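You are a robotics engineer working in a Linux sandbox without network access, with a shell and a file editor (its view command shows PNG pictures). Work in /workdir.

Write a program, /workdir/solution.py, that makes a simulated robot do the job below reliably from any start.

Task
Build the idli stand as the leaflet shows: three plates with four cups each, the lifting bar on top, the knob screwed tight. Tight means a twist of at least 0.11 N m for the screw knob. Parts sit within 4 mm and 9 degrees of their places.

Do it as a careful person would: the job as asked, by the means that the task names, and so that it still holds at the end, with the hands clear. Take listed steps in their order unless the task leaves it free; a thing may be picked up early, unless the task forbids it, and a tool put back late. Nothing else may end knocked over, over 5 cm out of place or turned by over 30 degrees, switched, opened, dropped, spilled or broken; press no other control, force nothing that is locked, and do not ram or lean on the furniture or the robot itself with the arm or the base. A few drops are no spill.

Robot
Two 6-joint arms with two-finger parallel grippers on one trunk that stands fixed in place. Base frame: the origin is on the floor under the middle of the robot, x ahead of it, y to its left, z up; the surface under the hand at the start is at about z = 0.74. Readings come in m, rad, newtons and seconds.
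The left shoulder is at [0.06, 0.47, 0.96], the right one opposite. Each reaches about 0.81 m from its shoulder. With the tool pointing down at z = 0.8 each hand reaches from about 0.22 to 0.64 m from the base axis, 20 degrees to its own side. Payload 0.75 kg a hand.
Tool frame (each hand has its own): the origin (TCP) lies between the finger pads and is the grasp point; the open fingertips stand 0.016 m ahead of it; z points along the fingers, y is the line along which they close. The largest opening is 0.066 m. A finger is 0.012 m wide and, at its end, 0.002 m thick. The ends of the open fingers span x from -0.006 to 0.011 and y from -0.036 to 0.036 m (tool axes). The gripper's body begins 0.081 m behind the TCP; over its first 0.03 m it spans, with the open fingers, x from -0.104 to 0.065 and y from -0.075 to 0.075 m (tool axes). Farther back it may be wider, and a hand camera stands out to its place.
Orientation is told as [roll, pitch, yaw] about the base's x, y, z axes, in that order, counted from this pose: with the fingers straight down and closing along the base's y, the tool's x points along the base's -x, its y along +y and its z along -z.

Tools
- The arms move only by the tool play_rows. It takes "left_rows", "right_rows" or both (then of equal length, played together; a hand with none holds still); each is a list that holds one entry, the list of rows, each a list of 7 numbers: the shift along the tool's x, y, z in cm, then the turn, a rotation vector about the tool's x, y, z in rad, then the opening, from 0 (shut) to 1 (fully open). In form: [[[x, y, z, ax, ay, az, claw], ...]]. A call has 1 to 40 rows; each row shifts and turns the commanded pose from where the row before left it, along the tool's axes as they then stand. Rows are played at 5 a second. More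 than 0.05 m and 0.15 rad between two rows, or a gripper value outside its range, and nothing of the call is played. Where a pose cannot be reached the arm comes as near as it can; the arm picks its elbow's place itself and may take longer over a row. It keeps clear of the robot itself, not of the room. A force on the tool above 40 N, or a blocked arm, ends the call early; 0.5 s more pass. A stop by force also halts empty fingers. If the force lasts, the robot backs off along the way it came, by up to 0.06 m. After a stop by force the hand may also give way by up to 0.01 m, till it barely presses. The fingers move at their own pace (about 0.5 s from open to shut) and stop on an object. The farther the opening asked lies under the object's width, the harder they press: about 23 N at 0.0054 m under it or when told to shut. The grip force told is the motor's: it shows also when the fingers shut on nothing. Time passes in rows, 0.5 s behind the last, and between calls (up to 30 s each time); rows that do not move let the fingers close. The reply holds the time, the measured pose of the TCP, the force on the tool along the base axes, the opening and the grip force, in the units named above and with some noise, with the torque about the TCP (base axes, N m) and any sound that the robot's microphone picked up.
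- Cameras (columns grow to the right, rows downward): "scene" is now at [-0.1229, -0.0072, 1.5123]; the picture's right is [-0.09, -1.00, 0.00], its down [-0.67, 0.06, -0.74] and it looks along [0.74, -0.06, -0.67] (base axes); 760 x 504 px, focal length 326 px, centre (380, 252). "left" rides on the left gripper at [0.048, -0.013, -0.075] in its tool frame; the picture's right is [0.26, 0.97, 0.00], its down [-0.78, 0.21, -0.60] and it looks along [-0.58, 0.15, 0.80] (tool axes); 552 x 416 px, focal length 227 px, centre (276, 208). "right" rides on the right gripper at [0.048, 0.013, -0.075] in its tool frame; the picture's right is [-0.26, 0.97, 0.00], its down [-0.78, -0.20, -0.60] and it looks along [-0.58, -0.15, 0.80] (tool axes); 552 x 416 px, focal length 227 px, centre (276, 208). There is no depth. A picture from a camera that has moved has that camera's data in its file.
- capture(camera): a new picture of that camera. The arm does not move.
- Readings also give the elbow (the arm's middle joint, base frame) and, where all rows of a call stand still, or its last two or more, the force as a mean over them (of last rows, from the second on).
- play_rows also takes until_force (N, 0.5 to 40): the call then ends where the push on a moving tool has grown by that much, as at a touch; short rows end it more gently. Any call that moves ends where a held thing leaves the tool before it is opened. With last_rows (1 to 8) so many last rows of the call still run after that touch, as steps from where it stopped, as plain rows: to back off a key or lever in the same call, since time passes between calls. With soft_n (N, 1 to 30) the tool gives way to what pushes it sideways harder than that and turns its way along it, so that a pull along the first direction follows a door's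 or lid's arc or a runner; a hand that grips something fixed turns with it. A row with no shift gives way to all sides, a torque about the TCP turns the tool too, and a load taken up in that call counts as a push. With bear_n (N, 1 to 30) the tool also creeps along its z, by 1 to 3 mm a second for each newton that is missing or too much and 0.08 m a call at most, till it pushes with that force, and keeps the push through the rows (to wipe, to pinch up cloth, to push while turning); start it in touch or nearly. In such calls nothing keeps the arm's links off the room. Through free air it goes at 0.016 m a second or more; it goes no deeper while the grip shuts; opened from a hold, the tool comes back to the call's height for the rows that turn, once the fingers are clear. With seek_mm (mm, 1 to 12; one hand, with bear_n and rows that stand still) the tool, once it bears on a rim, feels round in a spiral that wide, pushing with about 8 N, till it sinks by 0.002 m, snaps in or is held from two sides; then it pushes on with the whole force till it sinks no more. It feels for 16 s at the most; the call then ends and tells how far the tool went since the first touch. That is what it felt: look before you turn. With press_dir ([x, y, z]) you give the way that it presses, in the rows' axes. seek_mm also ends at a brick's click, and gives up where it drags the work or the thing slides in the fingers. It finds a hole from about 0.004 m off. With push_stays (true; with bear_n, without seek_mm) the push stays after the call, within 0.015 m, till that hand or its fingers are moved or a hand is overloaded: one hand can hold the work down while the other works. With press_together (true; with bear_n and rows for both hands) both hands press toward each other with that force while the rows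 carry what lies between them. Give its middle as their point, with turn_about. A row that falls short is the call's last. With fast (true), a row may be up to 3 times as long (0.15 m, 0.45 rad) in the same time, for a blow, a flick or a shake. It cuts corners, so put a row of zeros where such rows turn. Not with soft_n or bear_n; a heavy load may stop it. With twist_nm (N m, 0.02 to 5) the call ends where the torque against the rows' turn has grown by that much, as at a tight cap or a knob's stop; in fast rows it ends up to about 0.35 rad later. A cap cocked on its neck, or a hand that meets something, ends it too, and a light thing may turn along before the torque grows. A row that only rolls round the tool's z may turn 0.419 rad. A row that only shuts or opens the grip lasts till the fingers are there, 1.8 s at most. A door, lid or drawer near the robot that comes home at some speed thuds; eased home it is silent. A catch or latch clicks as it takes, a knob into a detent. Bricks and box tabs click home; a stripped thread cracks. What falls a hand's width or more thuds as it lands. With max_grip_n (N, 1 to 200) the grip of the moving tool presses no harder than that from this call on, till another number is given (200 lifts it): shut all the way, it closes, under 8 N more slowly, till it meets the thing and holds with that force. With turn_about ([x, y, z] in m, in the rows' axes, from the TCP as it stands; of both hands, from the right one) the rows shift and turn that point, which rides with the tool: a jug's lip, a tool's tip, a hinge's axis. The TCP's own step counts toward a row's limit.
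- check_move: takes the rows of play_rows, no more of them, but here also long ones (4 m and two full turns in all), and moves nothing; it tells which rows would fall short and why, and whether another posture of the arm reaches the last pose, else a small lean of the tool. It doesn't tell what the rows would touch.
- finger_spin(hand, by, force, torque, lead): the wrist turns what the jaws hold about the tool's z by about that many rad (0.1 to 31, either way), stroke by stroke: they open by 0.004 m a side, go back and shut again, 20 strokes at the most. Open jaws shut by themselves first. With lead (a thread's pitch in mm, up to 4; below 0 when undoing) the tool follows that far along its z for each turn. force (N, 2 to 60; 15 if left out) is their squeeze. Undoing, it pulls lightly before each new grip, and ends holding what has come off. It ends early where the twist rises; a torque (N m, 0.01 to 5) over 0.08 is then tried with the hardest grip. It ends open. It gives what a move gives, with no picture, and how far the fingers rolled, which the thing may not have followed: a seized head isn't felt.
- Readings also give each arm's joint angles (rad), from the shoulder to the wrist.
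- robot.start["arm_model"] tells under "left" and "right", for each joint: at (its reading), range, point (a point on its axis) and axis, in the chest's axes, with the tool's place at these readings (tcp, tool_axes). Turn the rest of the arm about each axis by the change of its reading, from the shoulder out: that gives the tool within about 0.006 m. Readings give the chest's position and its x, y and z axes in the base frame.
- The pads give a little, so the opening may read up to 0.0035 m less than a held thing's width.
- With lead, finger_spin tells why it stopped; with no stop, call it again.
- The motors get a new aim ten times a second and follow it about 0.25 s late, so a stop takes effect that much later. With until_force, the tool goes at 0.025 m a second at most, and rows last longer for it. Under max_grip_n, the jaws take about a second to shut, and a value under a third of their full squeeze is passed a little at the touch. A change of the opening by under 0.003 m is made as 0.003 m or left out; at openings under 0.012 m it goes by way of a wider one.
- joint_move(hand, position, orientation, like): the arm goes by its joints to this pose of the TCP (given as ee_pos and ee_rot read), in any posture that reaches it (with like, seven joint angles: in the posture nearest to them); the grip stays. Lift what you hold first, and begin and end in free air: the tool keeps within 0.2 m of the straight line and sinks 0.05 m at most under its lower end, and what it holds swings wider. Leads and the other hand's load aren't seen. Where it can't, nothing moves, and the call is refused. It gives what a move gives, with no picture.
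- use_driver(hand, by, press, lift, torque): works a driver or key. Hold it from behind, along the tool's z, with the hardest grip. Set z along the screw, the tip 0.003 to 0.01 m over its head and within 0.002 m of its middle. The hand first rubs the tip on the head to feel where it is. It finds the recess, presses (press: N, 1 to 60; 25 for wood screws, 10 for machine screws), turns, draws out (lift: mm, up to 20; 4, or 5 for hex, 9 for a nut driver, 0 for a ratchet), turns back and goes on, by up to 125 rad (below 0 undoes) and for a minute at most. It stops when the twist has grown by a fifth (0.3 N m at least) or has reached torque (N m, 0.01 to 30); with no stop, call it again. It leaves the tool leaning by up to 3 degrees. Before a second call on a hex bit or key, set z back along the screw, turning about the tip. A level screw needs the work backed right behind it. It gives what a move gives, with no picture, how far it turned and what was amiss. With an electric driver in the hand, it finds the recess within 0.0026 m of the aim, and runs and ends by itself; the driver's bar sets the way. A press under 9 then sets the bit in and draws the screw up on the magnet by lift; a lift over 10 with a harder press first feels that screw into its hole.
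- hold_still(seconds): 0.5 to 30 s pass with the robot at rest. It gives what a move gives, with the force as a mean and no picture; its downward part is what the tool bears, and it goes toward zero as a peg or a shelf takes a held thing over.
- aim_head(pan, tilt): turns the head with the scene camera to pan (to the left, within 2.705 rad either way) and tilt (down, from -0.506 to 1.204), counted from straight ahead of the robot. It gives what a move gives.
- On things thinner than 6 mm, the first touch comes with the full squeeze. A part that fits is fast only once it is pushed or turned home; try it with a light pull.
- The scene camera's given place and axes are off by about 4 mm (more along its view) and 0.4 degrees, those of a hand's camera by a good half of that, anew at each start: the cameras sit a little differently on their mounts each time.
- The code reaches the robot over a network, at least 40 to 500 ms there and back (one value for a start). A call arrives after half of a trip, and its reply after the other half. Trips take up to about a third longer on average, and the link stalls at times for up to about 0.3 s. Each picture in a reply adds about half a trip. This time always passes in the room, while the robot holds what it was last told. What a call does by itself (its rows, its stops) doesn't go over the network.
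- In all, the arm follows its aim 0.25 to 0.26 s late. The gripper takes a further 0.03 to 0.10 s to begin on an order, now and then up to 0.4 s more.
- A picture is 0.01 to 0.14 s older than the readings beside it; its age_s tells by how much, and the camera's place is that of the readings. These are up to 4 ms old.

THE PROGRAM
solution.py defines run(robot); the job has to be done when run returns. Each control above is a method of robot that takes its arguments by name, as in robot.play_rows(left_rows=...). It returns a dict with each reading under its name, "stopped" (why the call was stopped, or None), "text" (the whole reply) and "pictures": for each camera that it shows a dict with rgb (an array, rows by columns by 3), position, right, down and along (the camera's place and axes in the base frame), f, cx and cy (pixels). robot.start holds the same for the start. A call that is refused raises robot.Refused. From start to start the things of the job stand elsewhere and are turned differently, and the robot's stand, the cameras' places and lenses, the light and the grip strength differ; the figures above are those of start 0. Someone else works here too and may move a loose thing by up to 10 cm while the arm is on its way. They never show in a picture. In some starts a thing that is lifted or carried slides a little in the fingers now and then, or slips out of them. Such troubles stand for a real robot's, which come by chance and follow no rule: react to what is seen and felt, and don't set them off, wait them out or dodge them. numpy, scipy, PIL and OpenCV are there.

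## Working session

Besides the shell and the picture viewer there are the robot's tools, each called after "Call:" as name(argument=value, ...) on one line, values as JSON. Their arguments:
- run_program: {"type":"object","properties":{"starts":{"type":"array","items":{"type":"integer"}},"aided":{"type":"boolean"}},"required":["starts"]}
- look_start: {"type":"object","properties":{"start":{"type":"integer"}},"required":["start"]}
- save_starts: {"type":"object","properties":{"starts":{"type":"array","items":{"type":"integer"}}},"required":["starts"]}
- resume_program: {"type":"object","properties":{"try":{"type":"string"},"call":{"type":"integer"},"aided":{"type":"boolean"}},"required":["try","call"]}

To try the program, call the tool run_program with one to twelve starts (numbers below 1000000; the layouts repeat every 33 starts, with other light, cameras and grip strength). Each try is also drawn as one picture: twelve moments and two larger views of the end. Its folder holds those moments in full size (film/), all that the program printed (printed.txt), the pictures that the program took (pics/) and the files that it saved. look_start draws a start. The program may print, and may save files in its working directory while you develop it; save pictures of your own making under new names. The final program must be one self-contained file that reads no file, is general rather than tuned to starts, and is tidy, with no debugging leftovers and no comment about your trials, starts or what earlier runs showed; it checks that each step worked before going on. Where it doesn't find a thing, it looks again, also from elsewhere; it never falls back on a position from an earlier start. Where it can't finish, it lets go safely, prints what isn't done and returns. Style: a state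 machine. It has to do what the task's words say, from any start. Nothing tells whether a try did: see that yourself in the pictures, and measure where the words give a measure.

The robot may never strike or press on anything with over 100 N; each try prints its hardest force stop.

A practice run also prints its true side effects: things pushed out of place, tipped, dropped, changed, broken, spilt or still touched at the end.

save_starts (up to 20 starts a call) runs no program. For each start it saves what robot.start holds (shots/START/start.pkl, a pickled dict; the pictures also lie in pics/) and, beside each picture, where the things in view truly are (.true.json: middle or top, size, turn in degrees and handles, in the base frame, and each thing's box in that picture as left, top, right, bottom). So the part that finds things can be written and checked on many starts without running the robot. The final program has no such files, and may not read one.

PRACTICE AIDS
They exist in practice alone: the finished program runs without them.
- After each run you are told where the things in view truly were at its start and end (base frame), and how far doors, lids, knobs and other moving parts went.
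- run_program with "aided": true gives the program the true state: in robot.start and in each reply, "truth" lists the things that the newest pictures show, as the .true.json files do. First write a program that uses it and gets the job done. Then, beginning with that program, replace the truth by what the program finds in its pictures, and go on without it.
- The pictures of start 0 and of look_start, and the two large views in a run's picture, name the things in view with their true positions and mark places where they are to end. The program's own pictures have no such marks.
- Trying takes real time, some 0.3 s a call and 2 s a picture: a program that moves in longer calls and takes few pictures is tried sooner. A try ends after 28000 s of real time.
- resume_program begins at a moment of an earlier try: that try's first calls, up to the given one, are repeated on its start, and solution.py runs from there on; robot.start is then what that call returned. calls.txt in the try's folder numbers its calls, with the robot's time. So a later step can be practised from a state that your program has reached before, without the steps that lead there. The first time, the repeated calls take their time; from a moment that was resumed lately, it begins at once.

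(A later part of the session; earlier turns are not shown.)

```bash
cd /workdir && cat src/h_job.py
```

```text
# ---------------------------------------------------------------- the job

TABLE_AREA = {STAND: ((0.25, -0.2), (0.7, 0.15)), PLATE: ((0.22, -0.05), (0.78, 0.58)), BAR: ((0.22, -0.05), (0.72, 0.55)),
              KNOB: ((0.22, -0.05), (0.72, 0.55)), CUP: ((0.2, -0.58), (0.82, 0.06))}
OVERVIEWS = {'left': ((-0.03, 0, 0, 5), (0.1, -0.08, -35, 20), (0.1, 0.12, 40, 20), (-0.06, 0.05, 60, 5), (-0.14, -0.08, 20, 0)),
             'right': ((0, 0, 0, 10), (-0.11, -0.1, -40, 0), (-0.1, 0.08, 30, 5), (0.17, 0.1, -10, 25), (0.14, -0.12, 35, 20))}
SIDEWAYS = ((30, 35), (-30, 35), (0, 45), (30, 50), (-30, 50), (0, 20))
MOST_STEPS, MOST_TROUBLES = 700, 25
STROKE, TIGHT = 2.6, 0.11


def from_side(swing):
    """Ways (turn and lean of the tool, degrees) to look at a thing from about this side."""
    return [(swing, 10 + abs(swing) / 5), (swing, 35), (swing + 30, 20), (swing - 30, 20),
            (swing / 2 + 25, 35), (swing / 2 - 25, 35), (swing / 2 + 25, 50), (swing / 2 - 25, 50)]


class Job:
    """The state machine.  Each state is a method that returns the next state, or None at the end."""

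    def __init__(self, robot):
        self.robot, self.room = robot, Room()
        self.left, self.right = Arm(robot, 'left', self.room), Arm(robot, 'right', self.room)
        self.seats, self.stand = leaflet(self.room), self.room.stand
        self.arm, self.plan, self.head, self.lookouts = self.left, None, None, None
        self.view, self.gone = None, set()
        self.steps = self.troubles = self.tours = self.slides = self.strokes = 0
        self.tight, self.drags = False, [0.035]

    def run(self):
        state = self.begin
        while state:
            self.steps += 1
            if self.steps > MOST_STEPS or self.troubles > MOST_TROUBLES:
                state = self.finish
            try:
                state = state()
            except (Trouble, self.robot.Refused) as trouble:
                print(f'{state.__name__}: {trouble}')
                self.troubles += 1
                state = None if state == self.finish else self.recover

    # ------------------------------------------------------------ looking

    def use(self, arm):
        """Makes room for this arm by parking the other."""
        if arm is not self.arm:
            self.arm.park()
        self.arm = arm
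        return arm

    def scene(self):
        """Takes a picture with the head's camera."""
        picture = self.robot.capture(camera='scene')['pictures']['scene']
        self.head = self.head or Camera(self.room.estimate, picture_pose(picture), spread(5, 5, 7, 0.45, 0.45, 0.45))
        return View(picture, self.head)

    def look(self):
        """Takes a picture with the working arm and checks all parts in it; tells which were seen."""
        self.view, seen, self.gone = self.arm.picture(), set(), set()
        handled = self.plan.part if self.plan else self.seats[-1].part
        distances = {part: np.linalg.norm(part.middle() - self.view.pose.p) for part in self.room.parts if part.known}
        for part in sorted(distances, key=lambda part: distances[part] / part.shape.radius):
            found = self.room.check(self.view, part, part is handled or not part.proven) if distances[part] < 0.4 else None
            if found:
                seen.add(part)
            elif found is False and part is not self.arm.held and distances[part] < 0.28:
                self.gone.add(part)
        built = set(self.room.built())
        if self.gone & built and not seen & built:
            self.stand.proven = False
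        for part in sorted(self.gone - built, key=distances.get):
            part.known = False
            self.room.discover(self.view, part.shape, part.pose().p - 0.13, part.pose().p + 0.13, part.shape.tilts)
        return seen

    def look_at(self, arm, point, distance, ways=from_side(0)):
        """Looks at a point from the first free one of the ways (turn and lean, degrees); None if none is free."""
        for swing, lean in ways:
            R = tool_axes(bearing(point - arm.chain.shoulder) + swing * DEG, lean * DEG)
            pose = arm.viewpoint(point, R, distance)
            q = arm.posture(pose, 0.04)
            if q is not None and arm.room_at(q, self.room.solids(), arm.gap) > 0.025 and self.use(arm).reach(pose):
                return self.look()
        return None

    def nearer_arm(self, point):
        return self.left if point[1] > self.stand.pose().p[1] else self.right

    def discover_around(self, point):
        """Looks in the last picture for any missing part near a point; a faint outline counts as a hint."""
        for shape in TABLE_AREA:
            self.room.discover(self.view, shape, np.maximum(point[:2] - 0.18, (0.2, -0.6)),
                               np.minimum(point[:2] + 0.18, (0.85, 0.6)), shape.tilts, FAINT)

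    def overviews(self):
        for arm, mat in zip((self.left, self.right), self.room.mats):
            for dx, dy, swing, lean in OVERVIEWS[arm.side]:
                yield arm, np.r_[mat.mean(0) + [dx, dy], MAT], ((swing, lean), (swing / 2, lean + 12), (0, 0))

    # ------------------------------------------------------------ states: finding things

    def begin(self):
        """Takes both hands out of the scene camera's way."""
        self.robot.play_rows(left_rows=[[[1, 0, -3, 0, 0, 0, 1]] * 3])
        for arm in (self.left, self.right):
            arm.jump(arm.chain.solve(arm.home))
        self.robot.aim_head(pan=0., tilt=0.85)
        return self.survey

    def survey(self):
        """Finds the mats and the parts, and calibrates both arms on them."""
        scene = self.scene()
        if not self.room.find_mats(scene):
            raise Trouble('the mats are not to be seen')
        for shape, (low, high) in TABLE_AREA.items():
            self.room.discover(scene, shape, low, high, (0,))
        for arm, point, ways in self.overviews():
            if self.look_at(arm, point, 0.27, ways) is not None:
                for shape, (low, high) in TABLE_AREA.items():
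                    self.room.discover(self.view, shape, np.maximum(point[:2] - 0.22, low), np.minimum(point[:2] + 0.22, high), shape.tilts[:2])
        scene.pose = self.head.pose()
        self.room.find_mats(scene)
        return self.choose

    def examine(self):
        """Looks at a doubtful part from several sides till it is proven.  One that is missed twice is not there."""
        part = self.doubtful()[0]
        point, misses = part.middle(), 0
        arms = (self.right, self.left) * 2 if self.room.over_stand(point) else (self.nearer_arm(point),) * 4
        for arm, swing in zip(arms, (0, 55, -55, 15)):
            seen = self.look_at(arm, point, 0.2, from_side(swing))
            if seen is not None and part not in seen:
                misses += 1
                if part.known and not self.room.over_stand(point):
                    part.known = False
                    self.room.discover(self.view, part.shape, point - 0.04, point + 0.04, part.shape.tilts, 1)
                    part.known = True
            if part.proven or not part.known or misses > 1 + part.joined:
                break
        if part.joined and part.credit > 0:
            part.proven = True
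        elif part.joined:
            next(seat for seat in self.seats if seat.part is part).vacate()
        part.known = part.known and part.proven
        return self.choose

    def search(self):
        """Looks from one more place for the missing parts."""
        self.lookouts = self.lookouts or self.tour()
        if not next(self.lookouts, False):
            self.lookouts, self.tours = None, self.tours + 1
        return self.choose

    def find_stand(self):
        """Looks for the stand, which may have been moved, first from afar and then from near by."""
        self.arm.park()
        self.room.find_stand(self.scene())
        for arm in (self.right, self.left):
            if self.look_at(arm, self.stand.middle() - 0.03 * UP, 0.28) is not None and self.room.find_stand(self.view):
                self.look()
                for part in self.room.built():
                    part.proven = True
                return self.choose
        self.stand.known = self.stand.joined
        raise Trouble('the stand is not to be seen')

    def tour(self):
        """Looks for the missing parts, one picture at a time: where they were last, from above, then all over."""
        for part in [part for part in self.room.parts if not part.known and part.last_place is not None]:
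            point, seats = self.room.surface(part.last_place), [seat for seat in self.due() if seat.shape is part.shape]
            for arm, swing in product((self.right, self.left), (0, 45)) if self.room.over_stand(point, 0.12) else ():
                if not part.known and self.look_at(arm, self.room.deck(), 0.22, ((swing, 30), (-swing, 35), (swing, 45))) is not None:
                    self.room.discover_on_stand(self.view, part.shape, [seat.pose() for seat in seats])
                    self.discover_around(point)
                yield True
            for swing in (0, 55, -55):
                if not part.known and self.look_at(self.nearer_arm(point), point, 0.25, from_side(swing)) is not None:
                    self.discover_around(point)
                yield True
        self.arm.park()
        scene = self.scene()
        for shape in TABLE_AREA:
            self.room.discover(scene, shape, (0.2, -0.58), (0.82, 0.58), shape.tilts)
        yield True
        side = -1 if self.room.missing(CUP) else 1
        for y, dx in product((0.25, 0.42, 0.08, -0.08, -0.25, -0.42), (0.03, 0.18, 0.33)):
            point = np.array([self.room.front + dx, side * y, MAT]) + 0.05 * toward(2.4 * self.tours) * (self.tours > 0)
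            if self.look_at(self.nearer_arm(point), point, 0.27, from_side((0, 45, -45)[self.tours % 3])) is not None:
                self.discover_around(point)
            yield True

    # ------------------------------------------------------------ states: planning

    def due(self):
        """The empty seats of the first step that is not done."""
        empty = [seat for seat in self.seats if not seat.part]
        return [seat for seat in empty if seat.step == empty[0].step]

    def doubtful(self):
        return [part for part in self.room.parts if part.known and not part.proven]

    def choose(self):
        """Decides on the next step."""
        if len(self.room.mats) < 2:
            return self.survey
        if self.stand.known and not self.stand.proven:
            return self.find_stand
        if self.doubtful():
            return self.examine
        for seat in self.due():
            for part in self.room.loose(seat.shape):
                if seat.suits(part):
                    seat.fill(part)
        due, parts = self.due(), self.room.parts
        lacking = not self.stand.known or bool(due) and not self.room.loose(due[0].shape)
        if not all(part.known for part in parts) and self.tours < 1 + 2 * lacking:
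            return self.search
        self.lookouts, self.tours = None, 0 if all(part.known for part in parts) else self.tours
        if lacking:
            return self.finish
        if not due:
            return self.inspect if self.tight else self.tighten
        self.plan = None
        if self.slides < 6 and not self.stand_is_handy():
            self.plan = self.plan_slide()
        self.plan = self.plan or self.plan_part(max(due, key=lambda seat: np.linalg.norm(seat.pose().p - self.right.chain.shoulder)))
        return self.fetch

    def stand_is_handy(self):
        """Tells whether the right hand can work all over the stand; one that is begun is moved only at need."""
        pose, begun = self.stand.pose(), self.stand.joined
        away = (pose.p - self.right.chain.shoulder)[:2]
        square = abs(wrap(pose.yaw - bearing(away), np.pi / 2)) < 14 * DEG
        spare = 0 if begun else 0.003 if self.slides else 0.007
        return np.linalg.norm(away) > 0.44 and can_screw(self.right, pose.p, spare) and (square or begun)

    def plan_slide(self):
        """Plans to draw the stand to a work spot, as long as enough of its post is bare."""
        plates = sum(part.shape is PLATE for part in self.room.built())
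        for spot in work_spots(self.room, self.right)[:50:5] if plates < 3 else ():
            plans = [plan for plan in (slide_plan(arm, self.stand, spot, plates) for arm in (self.right, self.left)) if plan]
            if plans:
                return max(plans, key=lambda plan: plan.worth)
        return None

    def plan_part(self, seat):
        """Plans to bring a part to the seat, or else to lay it, or what is in its way, in a better place."""
        arms, grip = (self.right, self.left) if seat.shape is CUP else (self.left, self.right), GRIPS[seat.shape]
        parts = sorted(self.room.loose(seat.shape), key=lambda part: np.linalg.norm(part.pose().p - self.stand.pose().p))
        parts = [part for part in parts if self.room.over_stand(part.middle())] or parts
        goals, plans = [seat.carrier().pose() @ goal for goal in seat.goals()], []
        for opening in (grip.wide, grip.close):
            for part in parts:
                plans += filter(None, [best_plan(arms[0], part, grip_for(part).holds, opening, goals, seat.rise, seat)])
                if plans and max(plan.worth for plan in plans) > 2.5:
                    break
            if plans:
                return max(plans, key=lambda plan: plan.worth)
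        in_the_way = [other for shape in (KNOB, BAR, CUP, PLATE) for other in self.room.loose(shape)
                      if other not in parts and clearance(parts[0].middle()[None], other.solids())[0] < 0.07]
        for least, part in product((1 * MM, -3.5 * MM), parts + in_the_way):
            plan = aside_plan(arms, part, least)
            if plan:
                return plan
        parts[0].proven = False
        raise Trouble(f'no way to bring a {seat.shape.name} to its place')

    # ------------------------------------------------------------ states: handling

    def fetch(self):
        """Goes to the part, looks at it again and closes the fingers on it."""
        plan, grip = self.plan, self.plan.grip
        arm, part = self.use(plan.arm), plan.part
        arm.opening, before, within = plan.opening, part.pose(), part.pose().inverse() @ plan.tool
        arm.travel(backed(plan.tool))
        if part not in self.look():
            part.proven = False
            raise Trouble(f'the {part.shape.name} is not where it was')
        if np.linalg.norm(part.pose().p - before.p) > 0.008 or part.pose().axis @ before.axis < np.cos(9 * DEG):
            raise Trouble(f'the {part.shape.name} has shifted')
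        tool = part.pose() @ within
        arm.move([tool + (backed(tool).p - tool.p) * 0.4, tool], 0.008)
        arm.settle(tool, 2 * MM)
        arm.grip(0, max_grip_n=grip.force)
        if abs(arm.gap - grip.width) > 0.005:
            part.proven = False
            raise Trouble(f'the fingers have closed to {arm.gap / MM:.0f} mm on the {part.shape.name}')
        if part is self.stand:
            return self.slide
        pose = tool @ plan.hold.inverse()
        arm.take(part, pose + -arm.pose().inner(pose.outer(grip.point))[1] * arm.pose().R[:, 1])
        arm.move([arm.pose() + lift_of(part.shape) * UP])
        return self.carry

    def slide(self):
        """Draws the stand over the table to its work spot."""
        arm, plan = self.arm, self.plan
        self.slides += 1
        tool = plan.goals[0] + 0.003 * UP
        arm.move([tool], 0.008, free=False)
        arm.move([tool + (tool.p - arm.pose().p) * [0.7, 0.7, 0]], 0.004, pressing=True)
        pose = arm.pose() @ plan.hold.inverse()
        self.stand.reset(Pose([*pose.p[:2], TABLE], rz(pose.yaw)), spread(4, 4, 0.1, 0.03, 0.03, 4))
        arm.grip(GRIPS[STAND].narrow)
        arm.move([backed(arm.pose())])
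        self.stand.proven = self.stand in self.look()
        for arm in (self.right, self.left):
            for swing in (35, -35):
                self.look_at(arm, self.stand.middle() + 0.02 * UP, 0.18, ((swing, 45), (swing, 35)))
        return self.choose

    def look_at_held(self):
        """Measures how the part lies in the fingers, and all else in the picture; tells which parts were seen."""
        arm = self.arm
        for amount in (1, 4):
            arm.held.loosen(arm.play_in_fingers(amount))
            seen = self.look() if arm.holds() else ()
            if arm.held in seen or arm.holds() and self.plan.tries > 1:
                return seen
        raise Trouble(f'the {arm.held.shape.name} is not held as it was')

    def carry(self):
        """Brings the held part over its goal."""
        arm, plan, seat = self.arm, self.plan, self.plan.seat
        self.look_at_held()
        goals = [seat.carrier().pose() @ goal for goal in seat.goals()] if seat else plan.goals
        rise = seat.rise if seat else lift_of(plan.part.shape)
        options = rated(arm, plan.part, [arm.tool_for(goal) for goal in goals], plan.release, rise, -2 * MM)
        best = [k for _, _, k in sorted(options, key=lambda item: swing(arm.wrist.q, item[1]) - item[0])[:3]]
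        chosen = best[arm.travel(*[arm.tool_for(goals[k] + rise * UP) for k in best])]
        plan.goal = seat.goals()[chosen] if seat else goals[chosen]
        seen = self.look_at_held()
        if not seat:
            return self.set_down
        if not any(part in seen for part in self.room.built()):
            before = self.stand.pose()
            if not self.room.find_stand(self.scene().without_arms()) or np.linalg.norm(self.stand.pose().p - before.p) > 0.006:
                self.stand.proven = False
                raise Trouble('the stand is not where it was')
        return self.lower if seat.shape is CUP else self.thread

    def goal(self, height=0., twist=0):
        """The tool's pose that holds the part at a height over its goal, twisted by some degrees."""
        frame = self.plan.seat.carrier().pose() if self.plan.seat else Pose()
        return self.arm.tool_for(frame @ self.plan.goal @ Pose(R=rz(twist * DEG)) + height * UP)

    def height(self):
        """How high the held part is over its goal."""
        return self.arm.pose().p[2] - self.goal().p[2]

    def thread(self):
        """Feels the part's bore over the post's tip."""
        arm, seat = self.arm, self.plan.seat
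        tip, width = TIP - seat.local.p[2], 1.3 * MM if seat.shape is KNOB else 3 * MM
        for shift in [np.zeros(3)] * 2 + [width * toward(k * 2.4) * (1 + k / 8) for k in range(8)]:
            arm.move([self.goal(tip + 0.006) + shift], 0.005)
            arm.settle(self.goal(tip + 0.005) + shift, 0.8 * MM)
            arm.move([self.goal(max(tip - 0.012, -0.002)) + shift], 0.004, free=False)
            if self.height() < tip - 0.005:
                return self.let_go if seat.shape is KNOB else self.pass_shoulder
            arm.move([self.goal(tip + 0.012)], 0.006, free=False)
            self.look_at_held()
        raise Trouble('the bore does not find the post')

    def pass_shoulder(self):
        """Twists a square bore to and fro till it slips over the post's shoulder."""
        shoulder = SHOULDER - self.plan.seat.local.p[2]
        for twist in (0, 6, -6, -12, 12, 18, -18):
            self.arm.move([self.goal(shoulder - 0.012, twist)], 0.004, pressing=True)
            if self.height() < max(shoulder - 0.007, 0.003):
                return self.square_up if self.plan.seat is self.seats[0] else self.lower
        raise Trouble('the bore does not pass the shoulder of the post')

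    def square_up(self):
        """Twists the first plate through the play of its bore both ways, which sets the post square to it."""
        self.arm.move([self.goal(0.015)], 0.007, free=False)
        twists = [self.goal(0.015, twist) for twist in (9.5, -9.5, 0)]
        if self.arm.trace(twists):
            self.arm.move(twists, 0.004, free=False)
        return self.lower

    def lower(self):
        """Lowers the part onto its seat."""
        arm, seat = self.arm, self.plan.seat
        if seat.shape is CUP:
            arm.move([self.goal(0.023)], 0.008)
            arm.settle(self.goal(0.022), 1.6 * MM)
        arm.move([self.goal(-0.001)], 0.007, free=False)
        for depth in (0.005, 0.01):
            if self.height() > 0.003:
                arm.move([self.goal(-depth)], 0.004, pressing=True)
        if self.height() > 0.008:
            raise Trouble(f'the {seat.shape.name} sticks {self.height() / MM:.0f} mm over its seat')
        return self.let_go

    def set_down(self):
        """Lowers the part onto the table, to take it anew."""
        self.arm.move([self.goal(0.001)], 0.007, free=False)
        return self.let_go

    def let_go(self):
        """Opens the fingers and draws them off the part."""
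        self.arm.grip(self.plan.release)
        self.arm.drop()
        self.arm.move([backed(self.arm.pose())], 0.008)
        if self.plan.seat:
            return self.verify
        self.plan.part.proven = False
        self.look()
        return self.choose

    def verify(self):
        """Checks that the part sits right; one that does not is loose again."""
        seat, part = self.plan.seat, self.plan.part
        self.stand.loosen(spread(0.5, 0.5, 0, 0, 0, 0.5) if seat.shape is CUP else spread(2, 2, 0, 0, 0, 2))
        part.reset(seat.carrier().pose() @ self.plan.goal, SNUG + spread(0, 0, 3 * (seat.shape is KNOB), 0, 0, 0), seat.carrier())
        seen = part in self.look() or part in (self.look_at(self.arm, part.middle(), 0.17, SIDEWAYS) or ())
        if not (seen and seat.suits(part)):
            part.reset(part.pose(), LOOSE)
            part.known = seen
            raise Trouble(f'the {part.shape.name} does not sit right')
        if seat is self.seats[0]:
            pose = part.pose()
            self.stand.local = Pose(self.stand.local.p, rz(pose.yaw - self.plan.goal.yaw))
            part.local = self.stand.pose().inverse() @ pose
        seat.fill(part)
        for other in self.seats:
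            if seat.under and other.under is seat.under and other.part in self.gone:
                other.part.proven = False
        return self.choose

    # ------------------------------------------------------------ states: screwing

    def over_knob(self, heading=None):
        """The upright pose of the tool on the post's axis that has the knob between the pads."""
        heading = bearing(-self.arm.pose().R[:, 0]) if heading is None else heading
        return Pose(self.stand.pose().p + (self.room.knob.local.p[2] + 0.028) * UP, tool_axes(heading, 0))

    def look_at_knob(self):
        self.stand.loosen(spread(1.5, 1.5, 0, 0, 0, 4))
        self.room.knob.loosen(spread(0, 0, 0.7, 0, 0, 0))
        self.room.bar.loosen(spread(0, 0, 0, 0, 0, 2))
        if not {self.room.knob, self.room.bar} & self.look():
            self.stand.proven = False
            raise Trouble('the knob is not to be seen on the post')

    def tighten(self):
        """Brings the right hand upright round the knob, and measures where the axis of its roll is."""
        arm = self.use(self.right)
        arm.opening, heading = 0.05, bearing(self.stand.pose().p - arm.chain.shoulder)
        self.plan = None
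        arm.travel(self.over_knob(heading) + (0.025 * UP - 0.04 * toward(heading)))
        self.look_at_knob()
        arm.move([self.over_knob(heading) + 0.003 * UP], 0.006)
        arm.settle(self.over_knob(heading), 1.5 * MM)
        for angle in (0, 1.6, -2.8):
            arm.roll(angle, 0.4)
            self.look_at_knob()
        return self.stroke

    def stroke(self):
        """Turns the knob by most of a turn, with a light grip and a light push, or till it resists."""
        arm, self.strokes = self.arm, self.strokes + 1
        if self.strokes > 25:
            return self.finish
        arm.roll(-STROKE - arm.wrist.q[5], 0.4)
        self.look_at_knob()
        arm.settle(self.over_knob(), 1 * MM)
        arm.grip(0, max_grip_n=12)
        if abs(arm.gap - GRIPS[KNOB].width) > 0.005:
            self.seats[-1].vacate()
            raise Trouble('the knob is not between the fingers')
        arm.move([arm.pose() + -0.003 * UP], 0.004, free=False)
        if arm.roll(2 * STROKE - 0.2, 0.13, twist_nm=0.12):
            return self.pull_tight
        self.drags.append(arm.torque[2])
        arm.grip(0.046)
        return self.stroke

    def pull_tight(self):
        """Turns on in small steps with the full grip, till the twist is well over what is asked."""
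        arm, twists = self.arm, []
        arm.grip(0, max_grip_n=40)
        while len(twists) < 25 and not self.tight:
            arm.roll(0.01, 0.1)
            twists.append(arm.torque[2] - np.median(self.drags))
            self.tight = np.median([0, *twists[-3:]]) > 1.6 * TIGHT
        self.tight = self.tight or np.median(twists[-9:]) > 1.25 * TIGHT
        arm.grip(0.056)
        away = 0.025 * UP + 0.015 * unit((arm.chain.shoulder - arm.pose().p) * [1, 1, 0])
        arm.roll(-arm.wrist.q[5], 0.4)
        arm.move([arm.pose() + away], 0.006, free=False)
        return self.choose

    def inspect(self):
        """Looks at the finished stand; a knob that has jammed short of the bar is not tight."""
        self.stand.loosen(spread(3, 3, 0, 0, 0, 8))
        self.room.knob.loosen(spread(0, 0, 2, 0, 0, 0))
        self.look_at(self.right, self.room.knob.middle(), 0.17, SIDEWAYS)
        self.tight = self.room.knob.local.p[2] < 0.1915
        return self.finish if self.tight else self.tighten

    # ------------------------------------------------------------ states: endings

    def recover(self):
        """Gets the arm clear after a step has failed.  A part still held gets one more try, or is put aside."""
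        arm, plan, part = self.arm, self.plan, self.arm.held
        self.lookouts = None
        if plan:
            plan.part.failed_grips.append(plan.tool)
        if not arm.holds():
            if part:
                arm.drop()
                part.known, self.tours = False, 0
            arm.grip(max(arm.opening, 0.056))
            arm.withdraw()
            self.plan = None
            return self.choose
        plan.tries += 1
        if plan.tries > 3:
            return self.lay_down
        if plan.seat and plan.goal and self.height() < plan.seat.rise:
            arm.move([arm.pose() + (plan.seat.rise - self.height()) * UP], 0.007, free=False)
        elif not arm.in_step:
            arm.withdraw()
        plan.goal = None
        if plan.tries > 1 or not self.stand.proven:
            picked = plan.tool @ part.local
            spots = free_spots(self.room, part, arm.chain.shoulder, 0.42)[:12:3] or [self.room.surface(picked.p)]
            plan.seat, plan.goals = None, laid(part, spots, np.eye(3) if plan.seat else picked.R)
        return self.carry

    def lay_down(self):
        """Lowers the held part onto whatever is under it."""
        self.plan.seat = None
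        self.arm.sink()
        return self.let_go

    def finish(self):
        """Lets go, takes the hands away and tells what is not done."""
        undone = sorted({(seat.step, seat.shape.name) for seat in self.seats if not seat.part})
        undone = [f'step {step} ({name})' for step, name in undone] + ['screwing the knob tight'] * (not self.tight)
        print('Not done: ' + ', '.join(undone) if undone else 'The stand is built and the knob is tight.')
        if self.arm.holds():
            self.arm.sink()
        if self.arm.opening == 0:
            self.arm.held = None
            self.arm.grip(0.06)
            self.arm.withdraw()
        self.arm.park()
        return None


def run(robot):
    Job(robot).run()
```

```bash
cd /workdir && cat src/f_arm.py
```

```text
# ---------------------------------------------------------------- moving an arm

class Trouble(Exception):
    """A step has not worked out."""


@lru_cache(maxsize=64)
def hand_balls(sign, gap):
    """Balls (x, y, z, radius in tool axes) that stand for the fingers and, after them, the gripper's body."""
    cuts = [(16, -1.5, 7.5, 0, 2), (8, -4, 9, 0.7, 4.5), (-2, -7.5, 11.5, 1.6, 8), (-14, -11.5, 14.5, 2.7, 13),
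            (-27, -16, 17.5, 4, 18), (-40, -20, 21, 5, 23), (-52, -25, 27, 6, 26), (-68, -27, 19, 7, 26)]
    tips = [[x, side * (y + gap / 2 / MM), z, 0] for z, *ends in cuts
            for x in np.linspace(*ends[:2], 2 + int(ends[1] - ends[0]) // 12) for y in ends[2:] for side in (1, -1)]
    body = ([[x, y, -95, 15] for x in (-9, 9) for y in np.linspace(-63, 63, 8)]
            + [[x, y, z, 18] for x in (-89, -70) for y in (-10, 10) for z in (-114, -124)]
            + [[-42, 0, -126, 16], [55, 13 * sign, -85, 14], [35, 10 * sign, -92, 9],
               [0, 0, -125, 30], [0, 0, -160, 32], [0, 0, -200, 38]])
    return MM * np.array(tips + body)


def eased(count):
    """Shares of a way for count rows: it starts gently and ends more gently still."""
    t = np.arange(1, count + 1) / count
    speeds = np.minimum(np.minimum(t * count / 2, 1), ((1 - t) * count / 3.5 + 0.25) ** 2)
    return np.cumsum(speeds) / speeds.sum()


class Arm:
    """Brings a tool to true poses, making up for the joints' errors, sag and friction."""

    STIFFNESS = np.array([43, 265, 227, 10.4, 37, 10.4])
    SIGHT = unit(np.array([-0.24, 0, 0.97]))

    def __init__(self, robot, side, room):
        self.robot, self.side, self.room = robot, side, room
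        self.chain = Chain(side)
        self.wrist = Wrist(room.estimate, self.chain, np.delete(robot.start[side + '_joint angles'], 2))
        self.mount = self.told_pose(robot.start).inverse() @ picture_pose(robot.start['pictures'][side])
        self.camera = Camera(room.estimate, self.mount, spread(1.6, 1.6, 1.6, 0.22, 0.22, 0.22), self.wrist)
        self.command, self.way, self.learnt = self.wrist.q, np.zeros(6), np.zeros((2, 6))
        self.held, self.width, self.opening = None, 0., 0.066
        self.aligned, self.in_step, self.aim = False, False, self.command
        self.home = Pose([0.27, -0.45 * self.chain.sign, 1.08], tool_axes(0, 0))
        self.sense(robot.start)

    # ------------------------------------------------------------ readings

    def told_pose(self, reply):
        return Pose(reply[self.side + '_ee_pos'], Rotation.from_euler('xyz', reply[self.side + '_ee_rot']).as_matrix() @ DOWN)

    def follow(self, q, told):
        """Sets the joint readings to those near q that agree best with the told pose of the tool."""
        weighted = self.chain.jacobian(q).T * np.repeat([1e2, 10], 3)
        self.wrist.q = q + np.linalg.solve(weighted @ self.chain.jacobian(q) + 0.3 * np.eye(6),
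                                           weighted @ (told - self.chain.pose(q)))

    def sense(self, reply):
        self.follow(np.delete(reply[self.side + '_joint angles'], 2), self.told_pose(reply))
        self.gap = self.camera.gap = reply[self.side + '_finger_gap']
        self.force, self.torque = np.array(reply[self.side + '_ft_force']), np.array(reply[self.side + '_wrist_torque'])
        return reply

    def pose(self):
        return self.wrist.pose()

    def picture(self):
        picture = self.robot.capture(camera=self.side)['pictures'][self.side]
        self.follow(self.wrist.q, picture_pose(picture) @ self.mount.inverse())
        self.wrist.age()
        view = View(picture, self.camera)
        if not self.aligned:
            self.align(view)
        return view

    def align(self, view):
        """Gets a first idea of the joints' zero errors by laying all known parts onto a picture."""
        seen = [view.visible(part.shape, part.pose(), self.room.solids(part)) for part in self.room.parts if part.known]
        points, pixels, normals, weights = (np.concatenate([edges[k] for edges in seen]) for k in range(4))
        if len(points) > 60:
            some, span = slice(None, None, 1 + len(points) // 400), self.wrist.span
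            slopes = -view.slopes(points[some], view.pose.p) @ self.wrist.slopes(view.pose.p)[:, span]
            doubt = self.room.estimate.covariance[span, span] + np.diag(np.r_[[0] * 10, 6e-3, 6e-3, 0, [0] * 6] ** 2)
            self.wrist.adjust(view.best_shifts(pixels[some], normals[some], weights[some], slopes, doubt, 4)[0])
            view.pose, self.aligned = self.camera.pose(), True

    # ------------------------------------------------------------ planning

    def posture(self, pose, spare=0.):
        """Joint readings for a true pose, well within the joints' ranges and off the straight arm, or None."""
        q = self.wrist.reading(pose)
        low, high = np.array([-2.2, -1.6, 0.42, -2.7, 0.25, -2.9]), np.array([2.2, 1.18, 2.95, 2.7, 2.1, 2.9])
        return q if q is not None and (q > low + spare).all() and (q < high - spare).all() else None

    def viewpoint(self, point, R, distance):
        """The tool's pose with these axes from which the camera sees a point clear of the fingers."""
        return Pose(point - R @ (distance * self.SIGHT + self.mount.p), R)

    def trace(self, poses, start=None, straight=True):
        """Legs (arrays of joint readings) through the poses, or None where one is out of reach."""
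        q, legs = self.wrist.q if start is None else start, []
        for pose in poses:
            here, end = self.wrist.pose(q), self.posture(pose)
            if end is None:
                return None
            twist = pose - here
            shares = np.linspace(0, 1, 3 + int(np.linalg.norm(twist[:3]) / 0.012 + np.abs(end - q).max() / 0.1))
            between = [self.wrist.reading(here.moved(s * twist)) if straight else q + s * (end - q) for s in shares[1:-1]]
            if any(step is None for step in between):
                return None
            leg = np.array([q, *between, end])
            if np.abs(np.diff(leg, axis=0)).max() > 0.35 or leg[:, 4].min() < min(0.2, q[4]) or leg[:, 2].min() < min(0.36, q[2]):
                return None
            legs.append(leg)
            q = end
        return legs

    def room_at(self, q, solids, gap, load=()):
        """The least distance of arm, fingers and the load's balls from the solids, the room and the robot."""
        tool, joints, _ = self.chain.links(q + self.wrist.slack(q))
        balls = np.concatenate([hand_balls(self.chain.sign, round(gap, 3)), np.reshape(load, (-1, 4))])
        points = np.r_[(tool + self.wrist.errors[10:13]).outer(balls[:, :3]), np.linspace(joints[2], joints[3], 8)]
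        radii = np.r_[balls[:, 3], [0.036] * 8]
        x, y, z = points.T
        ground = np.full(len(points), TABLE)
        for low, high in self.room.mats:
            ground[((points[:, :2] > low - 0.006) & (points[:, :2] < high + 0.006)).all(1)] = MAT
        platform = np.hypot(np.maximum(x - 0.195, 0), np.maximum(z - 0.848, 0))
        turret = np.maximum(np.hypot(x - 0.06, np.abs(y) - 0.47) - 0.08, z - 1.02)
        leaflet = np.maximum(self.room.back + 0.055 + 0.2 * (z - TABLE) - x, np.abs(y - self.room.gap_middle()) - 0.22)
        distances = np.minimum.reduce([z - ground - 0.008 * (radii > 0), y + 0.6, platform, turret, leaflet]) - radii
        reach = np.linalg.norm(solids[:, None, :3] - points[::6], axis=2).min(1) - np.hypot(solids[:, 6], solids[:, 7])
        near = solids[reach < 0.1]
        return min(distances.min(), (clearance(points, near) - radii).min()) if len(near) else distances.min()

    def load_balls(self, shape, local):
        """Balls in tool axes along the rims of a part that is held at the local pose."""
        rims = [ring(r, z, 6 + int(r / 0.004), 0, x, y)[:, :3] for x, y, r, *ends in shape.solids for z in ends]
        points = local.outer(np.concatenate(rims))
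        return np.c_[points, np.zeros(len(points))]

    def is_clear(self, legs, margin):
        """Tells whether a way keeps the margin, or near its ends at least the room that there is."""
        path, solids = np.concatenate(legs), self.room.solids(self.held)
        load = self.load_balls(self.held.shape, self.held.local) if self.held else ()
        places = np.array([self.chain.pose(q).p for q in path])
        needed = np.full(len(path), margin)
        for end in (0, -1):
            there = self.room_at(path[end], solids, self.gap, load) - 1.5 * MM
            needed = np.minimum(needed, there + 0.12 * np.linalg.norm(places - places[end], axis=1))
        order = np.argsort(np.arange(len(path)) % 4, kind='stable')
        return all(self.room_at(path[k], solids, self.gap, load) > needed[k] for k in order)

    def detours(self, goal):
        """Lists of poses by way of which the goal may be reached, the likeliest first."""
        here, random = self.pose(), np.random.default_rng(0)
        yield []
        for height in (0, 0.83, 0.87, 0.92, 0.98, 1.03):
            level = max(height, here.p[2], goal.p[2])
            yield [pose + (level - pose.p[2]) * UP for pose in (here, goal) if level > pose.p[2] + 0.01]
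        for attempt in range(400):
            vias = []
            for pose, share in ((here, 0.3), (goal, 0.7)):
                place = pose.p + random.choice([0, share]) * (goal.p + here.p - 2 * pose.p) / 2
                place = place + random.normal(0, 0.015 + attempt / 5000, 3)
                place[2] = max(here.p[2], goal.p[2]) + random.uniform(-0.02, 0.04 + attempt / 2000)
                vias.append(Pose(place, rz(random.normal(0, 0.1 + attempt / 300)) @ pose.R))
            middle = vias[0].moved((vias[1] - vias[0]) / 2)
            middle = Pose(middle.p + random.normal(0, 0.05, 3) * [1, 1, 0], rz(random.uniform(-np.pi, np.pi)) @ goal.R)
            yield vias if attempt % 2 else [vias[0], middle, vias[1]]

    def route(self, goal):
        for vias in self.detours(goal):
            legs = self.trace([*vias, goal], straight=self.held is not None)
            if legs and self.is_clear(legs, 0.018):
                return legs
        return None

    # ------------------------------------------------------------ moving

    def lag(self, q):
        """Command minus reading for each joint: while it turns backward, and while it turns forward."""
        own = self.chain.torques(q, 0)
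        shoulder, roll = own[1] - 6, -20 * own[3]
        table = [[-4, -36 - 3.8 * shoulder, -17, roll - 3, -4, -4], [3, -2 - 1.3 * shoulder, 1, roll + 3, 5, 4]]
        return 1e-3 * np.array(table) - (self.chain.torques(q, self.wrist.load) - own) / self.STIFFNESS + self.learnt

    def timed(self, leg, step):
        """The readings to aim at, row by row, for a leg that is to be run at step (m) a row."""
        places = np.array([self.chain.pose(q).p for q in leg])
        rows = np.maximum(np.linalg.norm(np.diff(places, axis=0), axis=1) / step,
                          np.abs(np.diff(leg, axis=0)).max(1) / min(0.1, 6 * step))
        marks = np.r_[0, np.cumsum(rows + 1e-9)]
        return np.array([np.interp(eased(3 + int(marks[-1] + 0.5)) * marks[-1], marks, joint) for joint in leg.T]).T

    def rows(self, aims):
        """Rows for play_rows that bring the joints to these readings, and the command and way after each."""
        way, last, pose, rows, states = self.way, self.wrist.q, self.chain.pose(self.command), [], []
        for q in aims:
            way, last = np.clip(way + (q - last) / 0.0008, -1, 1), q
            backward, forward = self.lag(q)
            command = q + backward + (forward - backward) * (way + 1) / 2
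            goal = self.chain.pose(command)
            twist = goal - pose
            count = 1 + int(max(np.linalg.norm(twist[:3]) / 0.048, np.linalg.norm(twist[3:]) / 0.145))
            for _ in range(count):
                step = both(pose.R.T) @ twist / count
                rows.append([*(100 * step[:3]).tolist(), *step[3:].tolist(), self.opening / 0.066])
                states.append((command, way))
                pose = pose.moved(twist / count)
        return rows, states

    def play(self, legs, step, free):
        """Runs the legs.  In free air the arm's lag is learnt on the way."""
        rows, states = self.rows(np.concatenate([self.timed(leg, step) for leg in legs]))
        for first in range(0, len(rows), 40):
            reply = self.sense(self.robot.play_rows(**{self.side + '_rows': [rows[first:first + 40]]}))
            self.command, self.way = states[min(first + 40, len(rows)) - 1]
            if reply['stopped'] or any('out of reach' in key for key in reply):
                self.lose_step()
                raise Trouble(f'the {self.side} arm was stopped on its way')
        backward, forward = self.lag(self.wrist.q)
        self.aim, lag = legs[-1][-1], self.command - self.wrist.q
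        if free:
            miss = np.clip(lag - np.where(self.way > 0, forward, backward), -0.01, 0.01) * (np.abs(self.way) > 0.99)
            self.learnt += (0.3 if step > 0.012 else 0.7) * miss * [self.way < 0, self.way > 0]
            backward, forward = self.lag(self.wrist.q)
        self.way = np.clip(2 * (lag - backward) / np.maximum(forward - backward, 0.002) - 1, -1, 1)

    def move(self, poses, step=0.012, free=True, pressing=False):
        """Goes straight through the poses; when pressing, from where it last aimed and not from where it is."""
        legs = self.trace(poses, self.aim if pressing else None)
        if legs is None:
            raise Trouble(f'the {self.side} arm cannot reach')
        self.play(legs, step, free and not pressing)

    def reach(self, goal):
        """Goes through free air to a pose; tells whether there was a way."""
        if not self.in_step:
            self.jump(self.wrist.q + self.lag(self.wrist.q).mean(0))
        legs = self.route(goal)
        if legs:
            self.play(legs, 0.022 if self.held else 0.035, True)
        return bool(legs)

    def travel(self, *goals):
        """Goes to the first of the poses to which there is a way, and tells its number."""
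        for number, goal in enumerate(goals):
            if self.reach(goal):
                return number
        raise Trouble(f'the {self.side} arm finds no free way')

    def settle(self, goal, within):
        """Corrects the tool's pose in free air till it is within a distance of the goal, which grows with each try."""
        for limit in within * np.array([1, 1.2, 1.4, 1.7, 2, 2.4]):
            miss = goal - self.pose()
            if np.linalg.norm(miss[:3] * [1, 1, 0.5]) < limit and np.linalg.norm(miss[3:]) < limit / 0.1:
                return
            self.move([goal], 0.004)

    def withdraw(self):
        """Takes the tool a little way from whatever it may touch."""
        here, solids = self.pose(), self.room.solids(self.held)
        ways = [0.018 * UP - 0.05 * here.axis, 0.05 * UP, 0.03 * unit(self.chain.shoulder - here.p) + 0.02 * UP]
        ways = [legs for legs in (self.trace([here + way]) for way in ways[self.held is not None:]) if legs]
        if ways:
            self.play(max(ways, key=lambda legs: sum(min(self.room_at(q, solids, self.gap), 0.01) for q in legs[0][1:5])), 0.008, False)

    def sink(self):
        """Goes straight down till the tool or its load touches something; a touch felt in free air is friction."""
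        row = [*(-0.6 * self.pose().R[2]).tolist(), 0, 0, 0, self.opening / 0.066]
        solids, load = self.room.solids(self.held), self.load_balls(self.held.shape, self.held.local)
        for force in (6, 8, 10, 12, 15):
            self.sense(self.robot.play_rows(**{self.side + '_rows': [[row] * 40]}, until_force=force))
            self.lose_step()
            if self.room_at(self.wrist.q, solids, self.gap, load) < 0.01:
                return

    def park(self):
        if np.linalg.norm(self.pose().p - self.home.p) > 0.05:
            self.travel(self.home)

    def roll(self, angle, step, **options):
        """Turns the tool about its own axis; tells whether the turn was stopped."""
        count = 1 + int(abs(angle) / step)
        rows = [[0.] * 5 + [angle / count, self.opening / 0.066]] * count
        reply = self.sense(self.robot.play_rows(**{self.side + '_rows': [rows]}, **options))
        self.command = self.command + self.chain.sign * angle * np.eye(6)[5]
        self.way[5] = self.chain.sign * np.sign(angle)
        if reply['stopped']:
            self.lose_step()
        return reply['stopped']

    def lose_step(self):
        """Notes that the robot has set the command by itself, to about where the tool is."""
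        self.command, self.way, self.in_step = self.wrist.q, np.zeros(6), False

    def jump(self, q):
        """Goes by the joints, in free air, to a known command."""
        pose = self.chain.pose(q)
        self.sense(self.robot.joint_move(hand=self.side, position=pose.p.tolist(), like=np.insert(q, 2, 0).tolist(),
                                         orientation=Rotation.from_matrix(pose.R @ DOWN).as_euler('xyz').tolist()))
        self.command, self.way, self.in_step = q, np.zeros(6), True

    # ------------------------------------------------------------ the fingers

    def grip(self, opening, **options):
        self.opening = opening
        self.sense(self.robot.play_rows(**{self.side + '_rows': [[[0.] * 6 + [opening / 0.066]] * 2]}, **options))

    def play_in_fingers(self, amount):
        """Covariance of a held part's pose; the pads leave it free to slide along them and to swing."""
        axes = both(self.pose().R)
        return amount ** 2 * axes @ spread(1.5, 0.4, 1.5, 1, 3, 1) @ axes.T

    def take(self, part, pose):
        """Notes that the fingers have closed on a part, which is now near this pose."""
        self.held, self.wrist.load, self.width = part, part.shape.mass, self.gap
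        part.reset(pose, self.play_in_fingers(1.2), self.wrist)

    def holds(self):
        return self.held is not None and self.gap > 0.6 * self.width

    def drop(self):
        """Notes that the held part is no longer held."""
        part, pose = self.held, self.held.pose()
        self.held, self.wrist.load = None, 0.
        part.reset(pose, spread(2, 2, 2, 4, 4, 4))
        part.last_place = part.middle()

    def tool_for(self, pose):
        """The tool's pose that brings the held part to this pose."""
        return pose @ self.held.local.inverse()
```

```bash
cd /workdir && cat src/g_plan.py
```

```text
# ---------------------------------------------------------------- choosing grips and places

class Grip:
    """How a kind of part is held.

    Its axis, at a height, comes to a point between the pads (tool axes, all in mm).  The tool's headings, leans
    and rolls count from the part's own axes.  Odd holds (lean, roll, and how much lower on the part)
    serve only to bring a part to a better place.
    """

    def __init__(self, height, pad, width, wide, narrow, force, headings, leans, odd=()):
        self.width, self.wide, self.narrow, self.force = width * MM, wide * MM, narrow * MM, force
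        self.point, self.pad, self.close = height * MM * UP, np.array(pad) * MM, self.width + 0.01
        self.holds = [(self.hold(heading, lean), 0.12 * rank) for heading in headings for rank, lean in enumerate(leans)]
        self.odd_holds = [(self.hold(0, lean, roll) + -lower * MM * UP, 1 + abs(roll) / 6) for lean, roll, lower in odd]

    def hold(self, heading, lean, roll=0):
        """The tool's pose in the part's axes."""
        R = rx(roll * DEG) @ tool_axes(heading * DEG, lean * DEG)
        return Pose(self.point - R @ self.pad, R)


OVER = [(sign * lean, 0, 4.5 * (lean > 100)) for lean in (65, 80, 95, 110, 123, 129, 135, 142, 160) for sign in (1, -1)]
ROLLED = [(lean, sign * roll, 0) for roll in range(6, 40, 6) for sign in (1, -1) for lean in (20, 35, 0, -20)]
GRIPS = {STAND: Grip(65, (3, 0, 2), 10, 56, 56, 30, (0,), (57, 62)),
         PLATE: Grip(38, (3, 0, 7), 22, 56, 46, 30, range(0, 90, 10), (55, 50)),
         CUP: Grip(26.5, (3, 0, 12.5), 49, 66, 59, 18, (0,), (40, 32, 48, 24, 55, 15, -30, -20, -40, 5, -8, -48), OVER),
         BAR: Grip(8.5, (3, 0, 12.5), 23.4, 50, 40, 20, (0, -8, 8), (35, 25, 45, 15, 52, 0, -20, -35), ROLLED),
         KNOB: Grip(17, (0, 0, 10), 32, 58, 48, 18, (0,), (30, 20, 40, 10, 50, 0, -15, -30, -45), OVER)}
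EDGEWISE = Grip(6.5, (3, 0, 13.5), 13, 36, 20, 20, (), (), [(lean, roll, 0) for lean in (0, 20, -20, 35) for roll in (90, -90)])
SEAT_LIMITS = {PLATE: (3.5, 3.5, 4, 20), CUP: (3.5, 2.8, 7, 1), BAR: (3.5, 4, 12, 20), KNOB: (7, 11, 28, 1)}
TIP, SHOULDER = 202 * MM, 183 * MM
NO_WAY = -np.inf


def grip_for(part):
    """The grip for a part as it lies now: a bar on its side is taken by its faces."""
    return EDGEWISE if part.shape is BAR and part.pose().tilt > 60 * DEG else GRIPS[part.shape]


def twins(shape, pose):
    """The poses in which a part looks the same as in this one."""
    return [Pose(pose.p, pose.R @ rz(angle)) for angle in np.arange(0, 6.2, shape.period or 15 * DEG)]


def backed(tool):
    """The pose from which the fingers come to a grip, and to which they leave it."""
    return tool + (0.018 * UP - 0.05 * tool.axis)


def strain(q):
    """How awkward a posture is: near the straight arm, near the straight wrist, or much twisted."""
    return 2.5 * max(0.8 - q[2], 0) + 3 * max(0.55 - q[4], 0) + 0.12 * (q[3] ** 2 + 0.5 * q[5] ** 2)


def merit(arm, tool, gap, rise, solids, least):
    """How well the open fingers get to and from this pose, and how well they rise from it."""
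    raised = [tool + height * UP for height in np.linspace(0.007, rise, 2 + int(rise / 0.05))]
    postures = []
    for pose in (tool, *raised, tool + (backed(tool).p - tool.p) / 2, backed(tool)):
        postures.append(arm.posture(pose, 0.04))
        if postures[-1] is None or np.abs(postures[-1] - postures[0]).max() > 1.3:
            return NO_WAY
    rooms = []
    for q in postures:
        rooms.append(arm.room_at(q, solids, gap))
        if rooms[-1] < least:
            return NO_WAY
    return min(*rooms[1:], 9 * MM) / (4 * MM) + min(rooms[0], 0) / MM - max(map(strain, postures))


class Seat:
    """A place on the stand, or in the plate of another seat, and the part that sits there."""

    def __init__(self, room, shape, step, place, under=None):
        self.room, self.shape, self.step, self.under, self.part = room, shape, step, under, None
        self.local = Pose(MM * np.array(place))
        self.rise = 0.045 if under else TIP + 0.012 - self.local.p[2]

    def carrier(self):
        return self.under.part if self.under else self.room.stand

    def pose(self):
        return self.carrier().pose() @ self.local

    def goals(self):
        """The poses, in the carrier's axes, in which a part sits right."""
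        return twins(STAND if self.shape is BAR else self.shape, self.local)

    def miss(self, part):
        """How far (m) aside, how far in height, and by what tilt a part is from sitting here."""
        pose = self.pose().inverse() @ part.pose()
        return np.linalg.norm(pose.p[:2]), pose.p[2], pose.tilt

    def suits(self, part):
        askew = abs(wrap(part.pose().yaw - self.pose().yaw, np.pi / 2)) if self.shape.period else 0
        return (np.abs([*self.miss(part), askew]) < SEAT_LIMITS[self.shape] * np.array([MM, MM, DEG, DEG])).all()

    def fill(self, part):
        """Notes that the part sits here.  One on the post is known to be in line with it."""
        self.part, part.joined, self.room.stand.joined = part, True, True
        if self.under:
            part.reset(self.pose(), SNUG, self.carrier())
        else:
            place = self.pose().p if self.shape is not KNOB else np.r_[self.pose().p[:2], part.pose().p[2]]
            part.reset(Pose(place, rz(part.pose().yaw)), spread(0.3, 0.3, 0.6, 0.3, 0.3, 1), self.room.stand)

    def vacate(self):
        """Notes that the part does not sit here after all, and has to be looked for."""
        self.part.reset(self.part.pose(), LOOSE)
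        self.part.known = self.part.joined = False
        self.part = None


def leaflet(room):
    """The seats in the leaflet's order."""
    seats = []
    for tier in range(3):
        plate = Seat(room, PLATE, 2 + 2 * tier, (0, 0, 26 + 50 * tier))
        seats += [plate] + [Seat(room, CUP, 3 + 2 * tier, hole - 14.5 * UP, plate) for hole in HOLES]
    return seats + [Seat(room, BAR, 8, (0, 0, 176)), Seat(room, KNOB, 9, (0, 0, 194))]


@dataclass(eq=False)
class Plan:
    """Which arm takes which part with which hold and opening, and where to: onto a seat or to one of the goals."""

    arm: Arm
    part: Part
    grip: Grip
    hold: Pose
    tool: Pose
    opening: float
    goals: list
    seat: Seat
    worth: float
    goal: Pose = None
    tries: int = 0

    @property
    def release(self):
        """The opening with which the part is let go."""
        return min(self.opening, self.grip.narrow)


def lift_of(shape):
    return 0.07 if shape is PLATE else 0.055


def rated(arm, part, tools, gap, rise, least=1 * MM):
    """Worth, posture and number of those of the tool's poses that will do."""
    solids = arm.room.solids(part)
    worths = [merit(arm, tool, gap, rise, solids, least) for tool in tools]
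    return [(worth, arm.posture(tools[k]), k) for k, worth in enumerate(worths) if worth > NO_WAY]


def swing(a, b):
    """The cost of going from one posture to another with a part in the hand."""
    return 0.25 * np.abs(a - b)[3:].sum()


def shunned(part, tool):
    """The cost of a grip that is like those which have failed on this part."""
    return sum(2 * np.exp(-(np.linalg.norm((tool - failed)[3:]) / 0.4) ** 2) for failed in part.failed_grips)


def best_plan(arm, part, holds, opening, goals, rise, seat=None, least=1 * MM):
    """The best plan that brings a part to one of the goals, with at least some room for the fingers, or None."""
    best, grip = None, grip_for(part)
    for hold, cost in sorted(holds, key=lambda item: item[1]):
        if best and best.worth > 3.6 - cost:
            break
        tools = [twin @ hold for twin in twins(part.shape, part.pose())]
        picks = rated(arm, part, tools, opening, lift_of(part.shape), least)
        places = rated(arm, part, [goal @ hold for goal in goals], min(opening, grip.narrow), rise) if picks else []
        for (first, a, k), (second, b, _) in product(picks, places):
            worth = first + second - cost - swing(a, b) - shunned(part, tools[k])
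            if not best or worth > best.worth:
                best = Plan(arm, part, grip, hold, tools[k], opening, goals, seat, worth)
    return best


def slide_plan(arm, stand, spot, plates):
    """The best plan that draws the stand straight to a spot by its post's flats, above the plates, or None."""
    best, grip, solids = None, GRIPS[STAND], arm.room.solids(stand)
    holds = [(hold + max(0.05 * plates - 0.015, 0) * UP, cost) for hold, cost in grip.holds]
    for (hold, cost), askew in product(holds, (0, 12, -12, 22, -22)):
        tools = [twin @ Pose(R=rz(askew * DEG)) @ hold for twin in twins(STAND, stand.pose())]
        ends = [twin @ Pose(R=rz(turned * DEG)) @ hold for twin in twins(STAND, spot) for turned in (0, 7, -7)]
        for (first, a, k), (second, b, end) in product(rated(arm, stand, tools, grip.wide, 0.008),
                                                       rated(arm, stand, ends, grip.narrow, 0.008)):
            worth = first + second - cost - swing(a, b) - abs(askew) / 12 - 0.4 * (end % 3 > 0)
            legs = (not best or worth > best.worth) and arm.trace([ends[end]], a)
            if legs and min(arm.room_at(q, solids, grip.width) for q in legs[0]) > 0.006:
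                best = Plan(arm, stand, grip, hold, tools[k], grip.wide, [ends[end]], None, worth)
    return best


def can_screw(arm, place, spare):
    """Tells whether the arm's tool gets upright over the knob of a stand at this place, with some way to spare."""
    heading = bearing(place - arm.chain.shoulder)
    return arm.posture(Pose(place + spare * toward(heading) + 0.226 * UP, tool_axes(heading, 0))) is not None


def work_spots(room, arm):
    """Poses for the stand between the mats, best first, from which the arm reaches all over it."""
    def room_on(way):
        return np.minimum(clearance(way + 0.01 * UP, solids) - 0.075, [-room.inside_mat(p) - 0.07 for p in way])

    start, solids, shoulder, spots = room.stand.pose().p, room.solids(*room.built()), arm.chain.shoulder, []
    for x, y in product(np.arange(max(room.front - 0.01, 0.3), 0.5, 0.005), np.arange(-0.2, 0.1, 0.005)):
        spot = np.array([x, y, TABLE])
        reach, inset = np.linalg.norm((spot - shoulder)[:2]), x - room.front
        if 0.45 < reach < 0.56 and can_screw(arm, spot, 0.011):
            rooms = room_on(np.linspace(start, spot, 8))
            if rooms[-1] > 0.004 and rooms.min() > min(rooms[0] - 0.001, 0.002):
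                worth = (min(rooms[-1], 0.03) + min(rooms.min(), 0.01) + min(2 * inset - 0.032, 0.4 * inset, 0.024)
                         + 0.3 * min(x, 0.35) - 1.2 * max(reach - 0.535, 0.48 - reach, 0))
                spots.append((worth, Pose(spot, rz(bearing(spot - shoulder)))))
    return [pose for _, pose in sorted(spots, key=lambda item: -item[0])]


def free_spots(room, part, shoulder, reach):
    """Flat places clear of all other things, nearest to a distance from a shoulder first."""
    solids, radius = room.solids(part), part.shape.radius
    spots = [room.surface(np.array([x, y])) for x in np.arange(room.front + radius, 0.62, 0.025) for y in np.arange(-0.42, 0.42, 0.025)]
    spots = [spot for spot in spots if not -radius - 0.005 < room.inside_mat(spot) < min(radius + 0.005, 0.04)
             and clearance(spot[None] + 0.012 * UP, solids)[0] > max(radius + 0.015, 0.055)
             and np.linalg.norm(spot - room.stand.pose().p) > max(radius + 0.1, 0.155)]
    return sorted(spots, key=lambda spot: abs(np.linalg.norm((spot - shoulder)[:2]) - reach) + 0.2 * np.linalg.norm(spot - part.pose().p))


def laid(part, spots, R=np.eye(3)):
    """Poses in which a part rests at one of the spots, with these axes turned any way about the upright."""
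    flips = (0,) if part.shape.period or R[2, 2] > 0.99 else (0, np.pi)
    return [part.shape.resting(spot, rz(k * np.pi / 6) @ R @ rz(flip)) for spot in spots for k in range(12) for flip in flips]


def aside_plan(arms, part, least):
    """A plan that lays a part down well within the first arm's reach, as nearly upright as can be done, or None.

    A round part that is upside down is let go on its side, from where it rolls onto its flank.  A bar that lies
    on its side is let go half turned back, from where it falls flat.
    """
    grip, spots = grip_for(part), free_spots(arms[0].room, part, arms[0].chain.shoulder, 0.42)[:12:4]
    tipped = [part.pose().R] if part.shape.period else [ry(tilt * DEG) for tilt in (part.shape.tilts[1], 80)]
    attitudes = [rx(45 * DEG)] if grip is EDGEWISE else [np.eye(3), *tipped]
    for R, arm, opening, spot in product(attitudes, arms, (grip.wide, grip.close), spots):
        goals = laid(part, [spot], R)
        plan = best_plan(arm, part, grip.holds + grip.odd_holds, opening, goals, lift_of(part.shape), least=least)
        if plan:
            return plan
    return None
```

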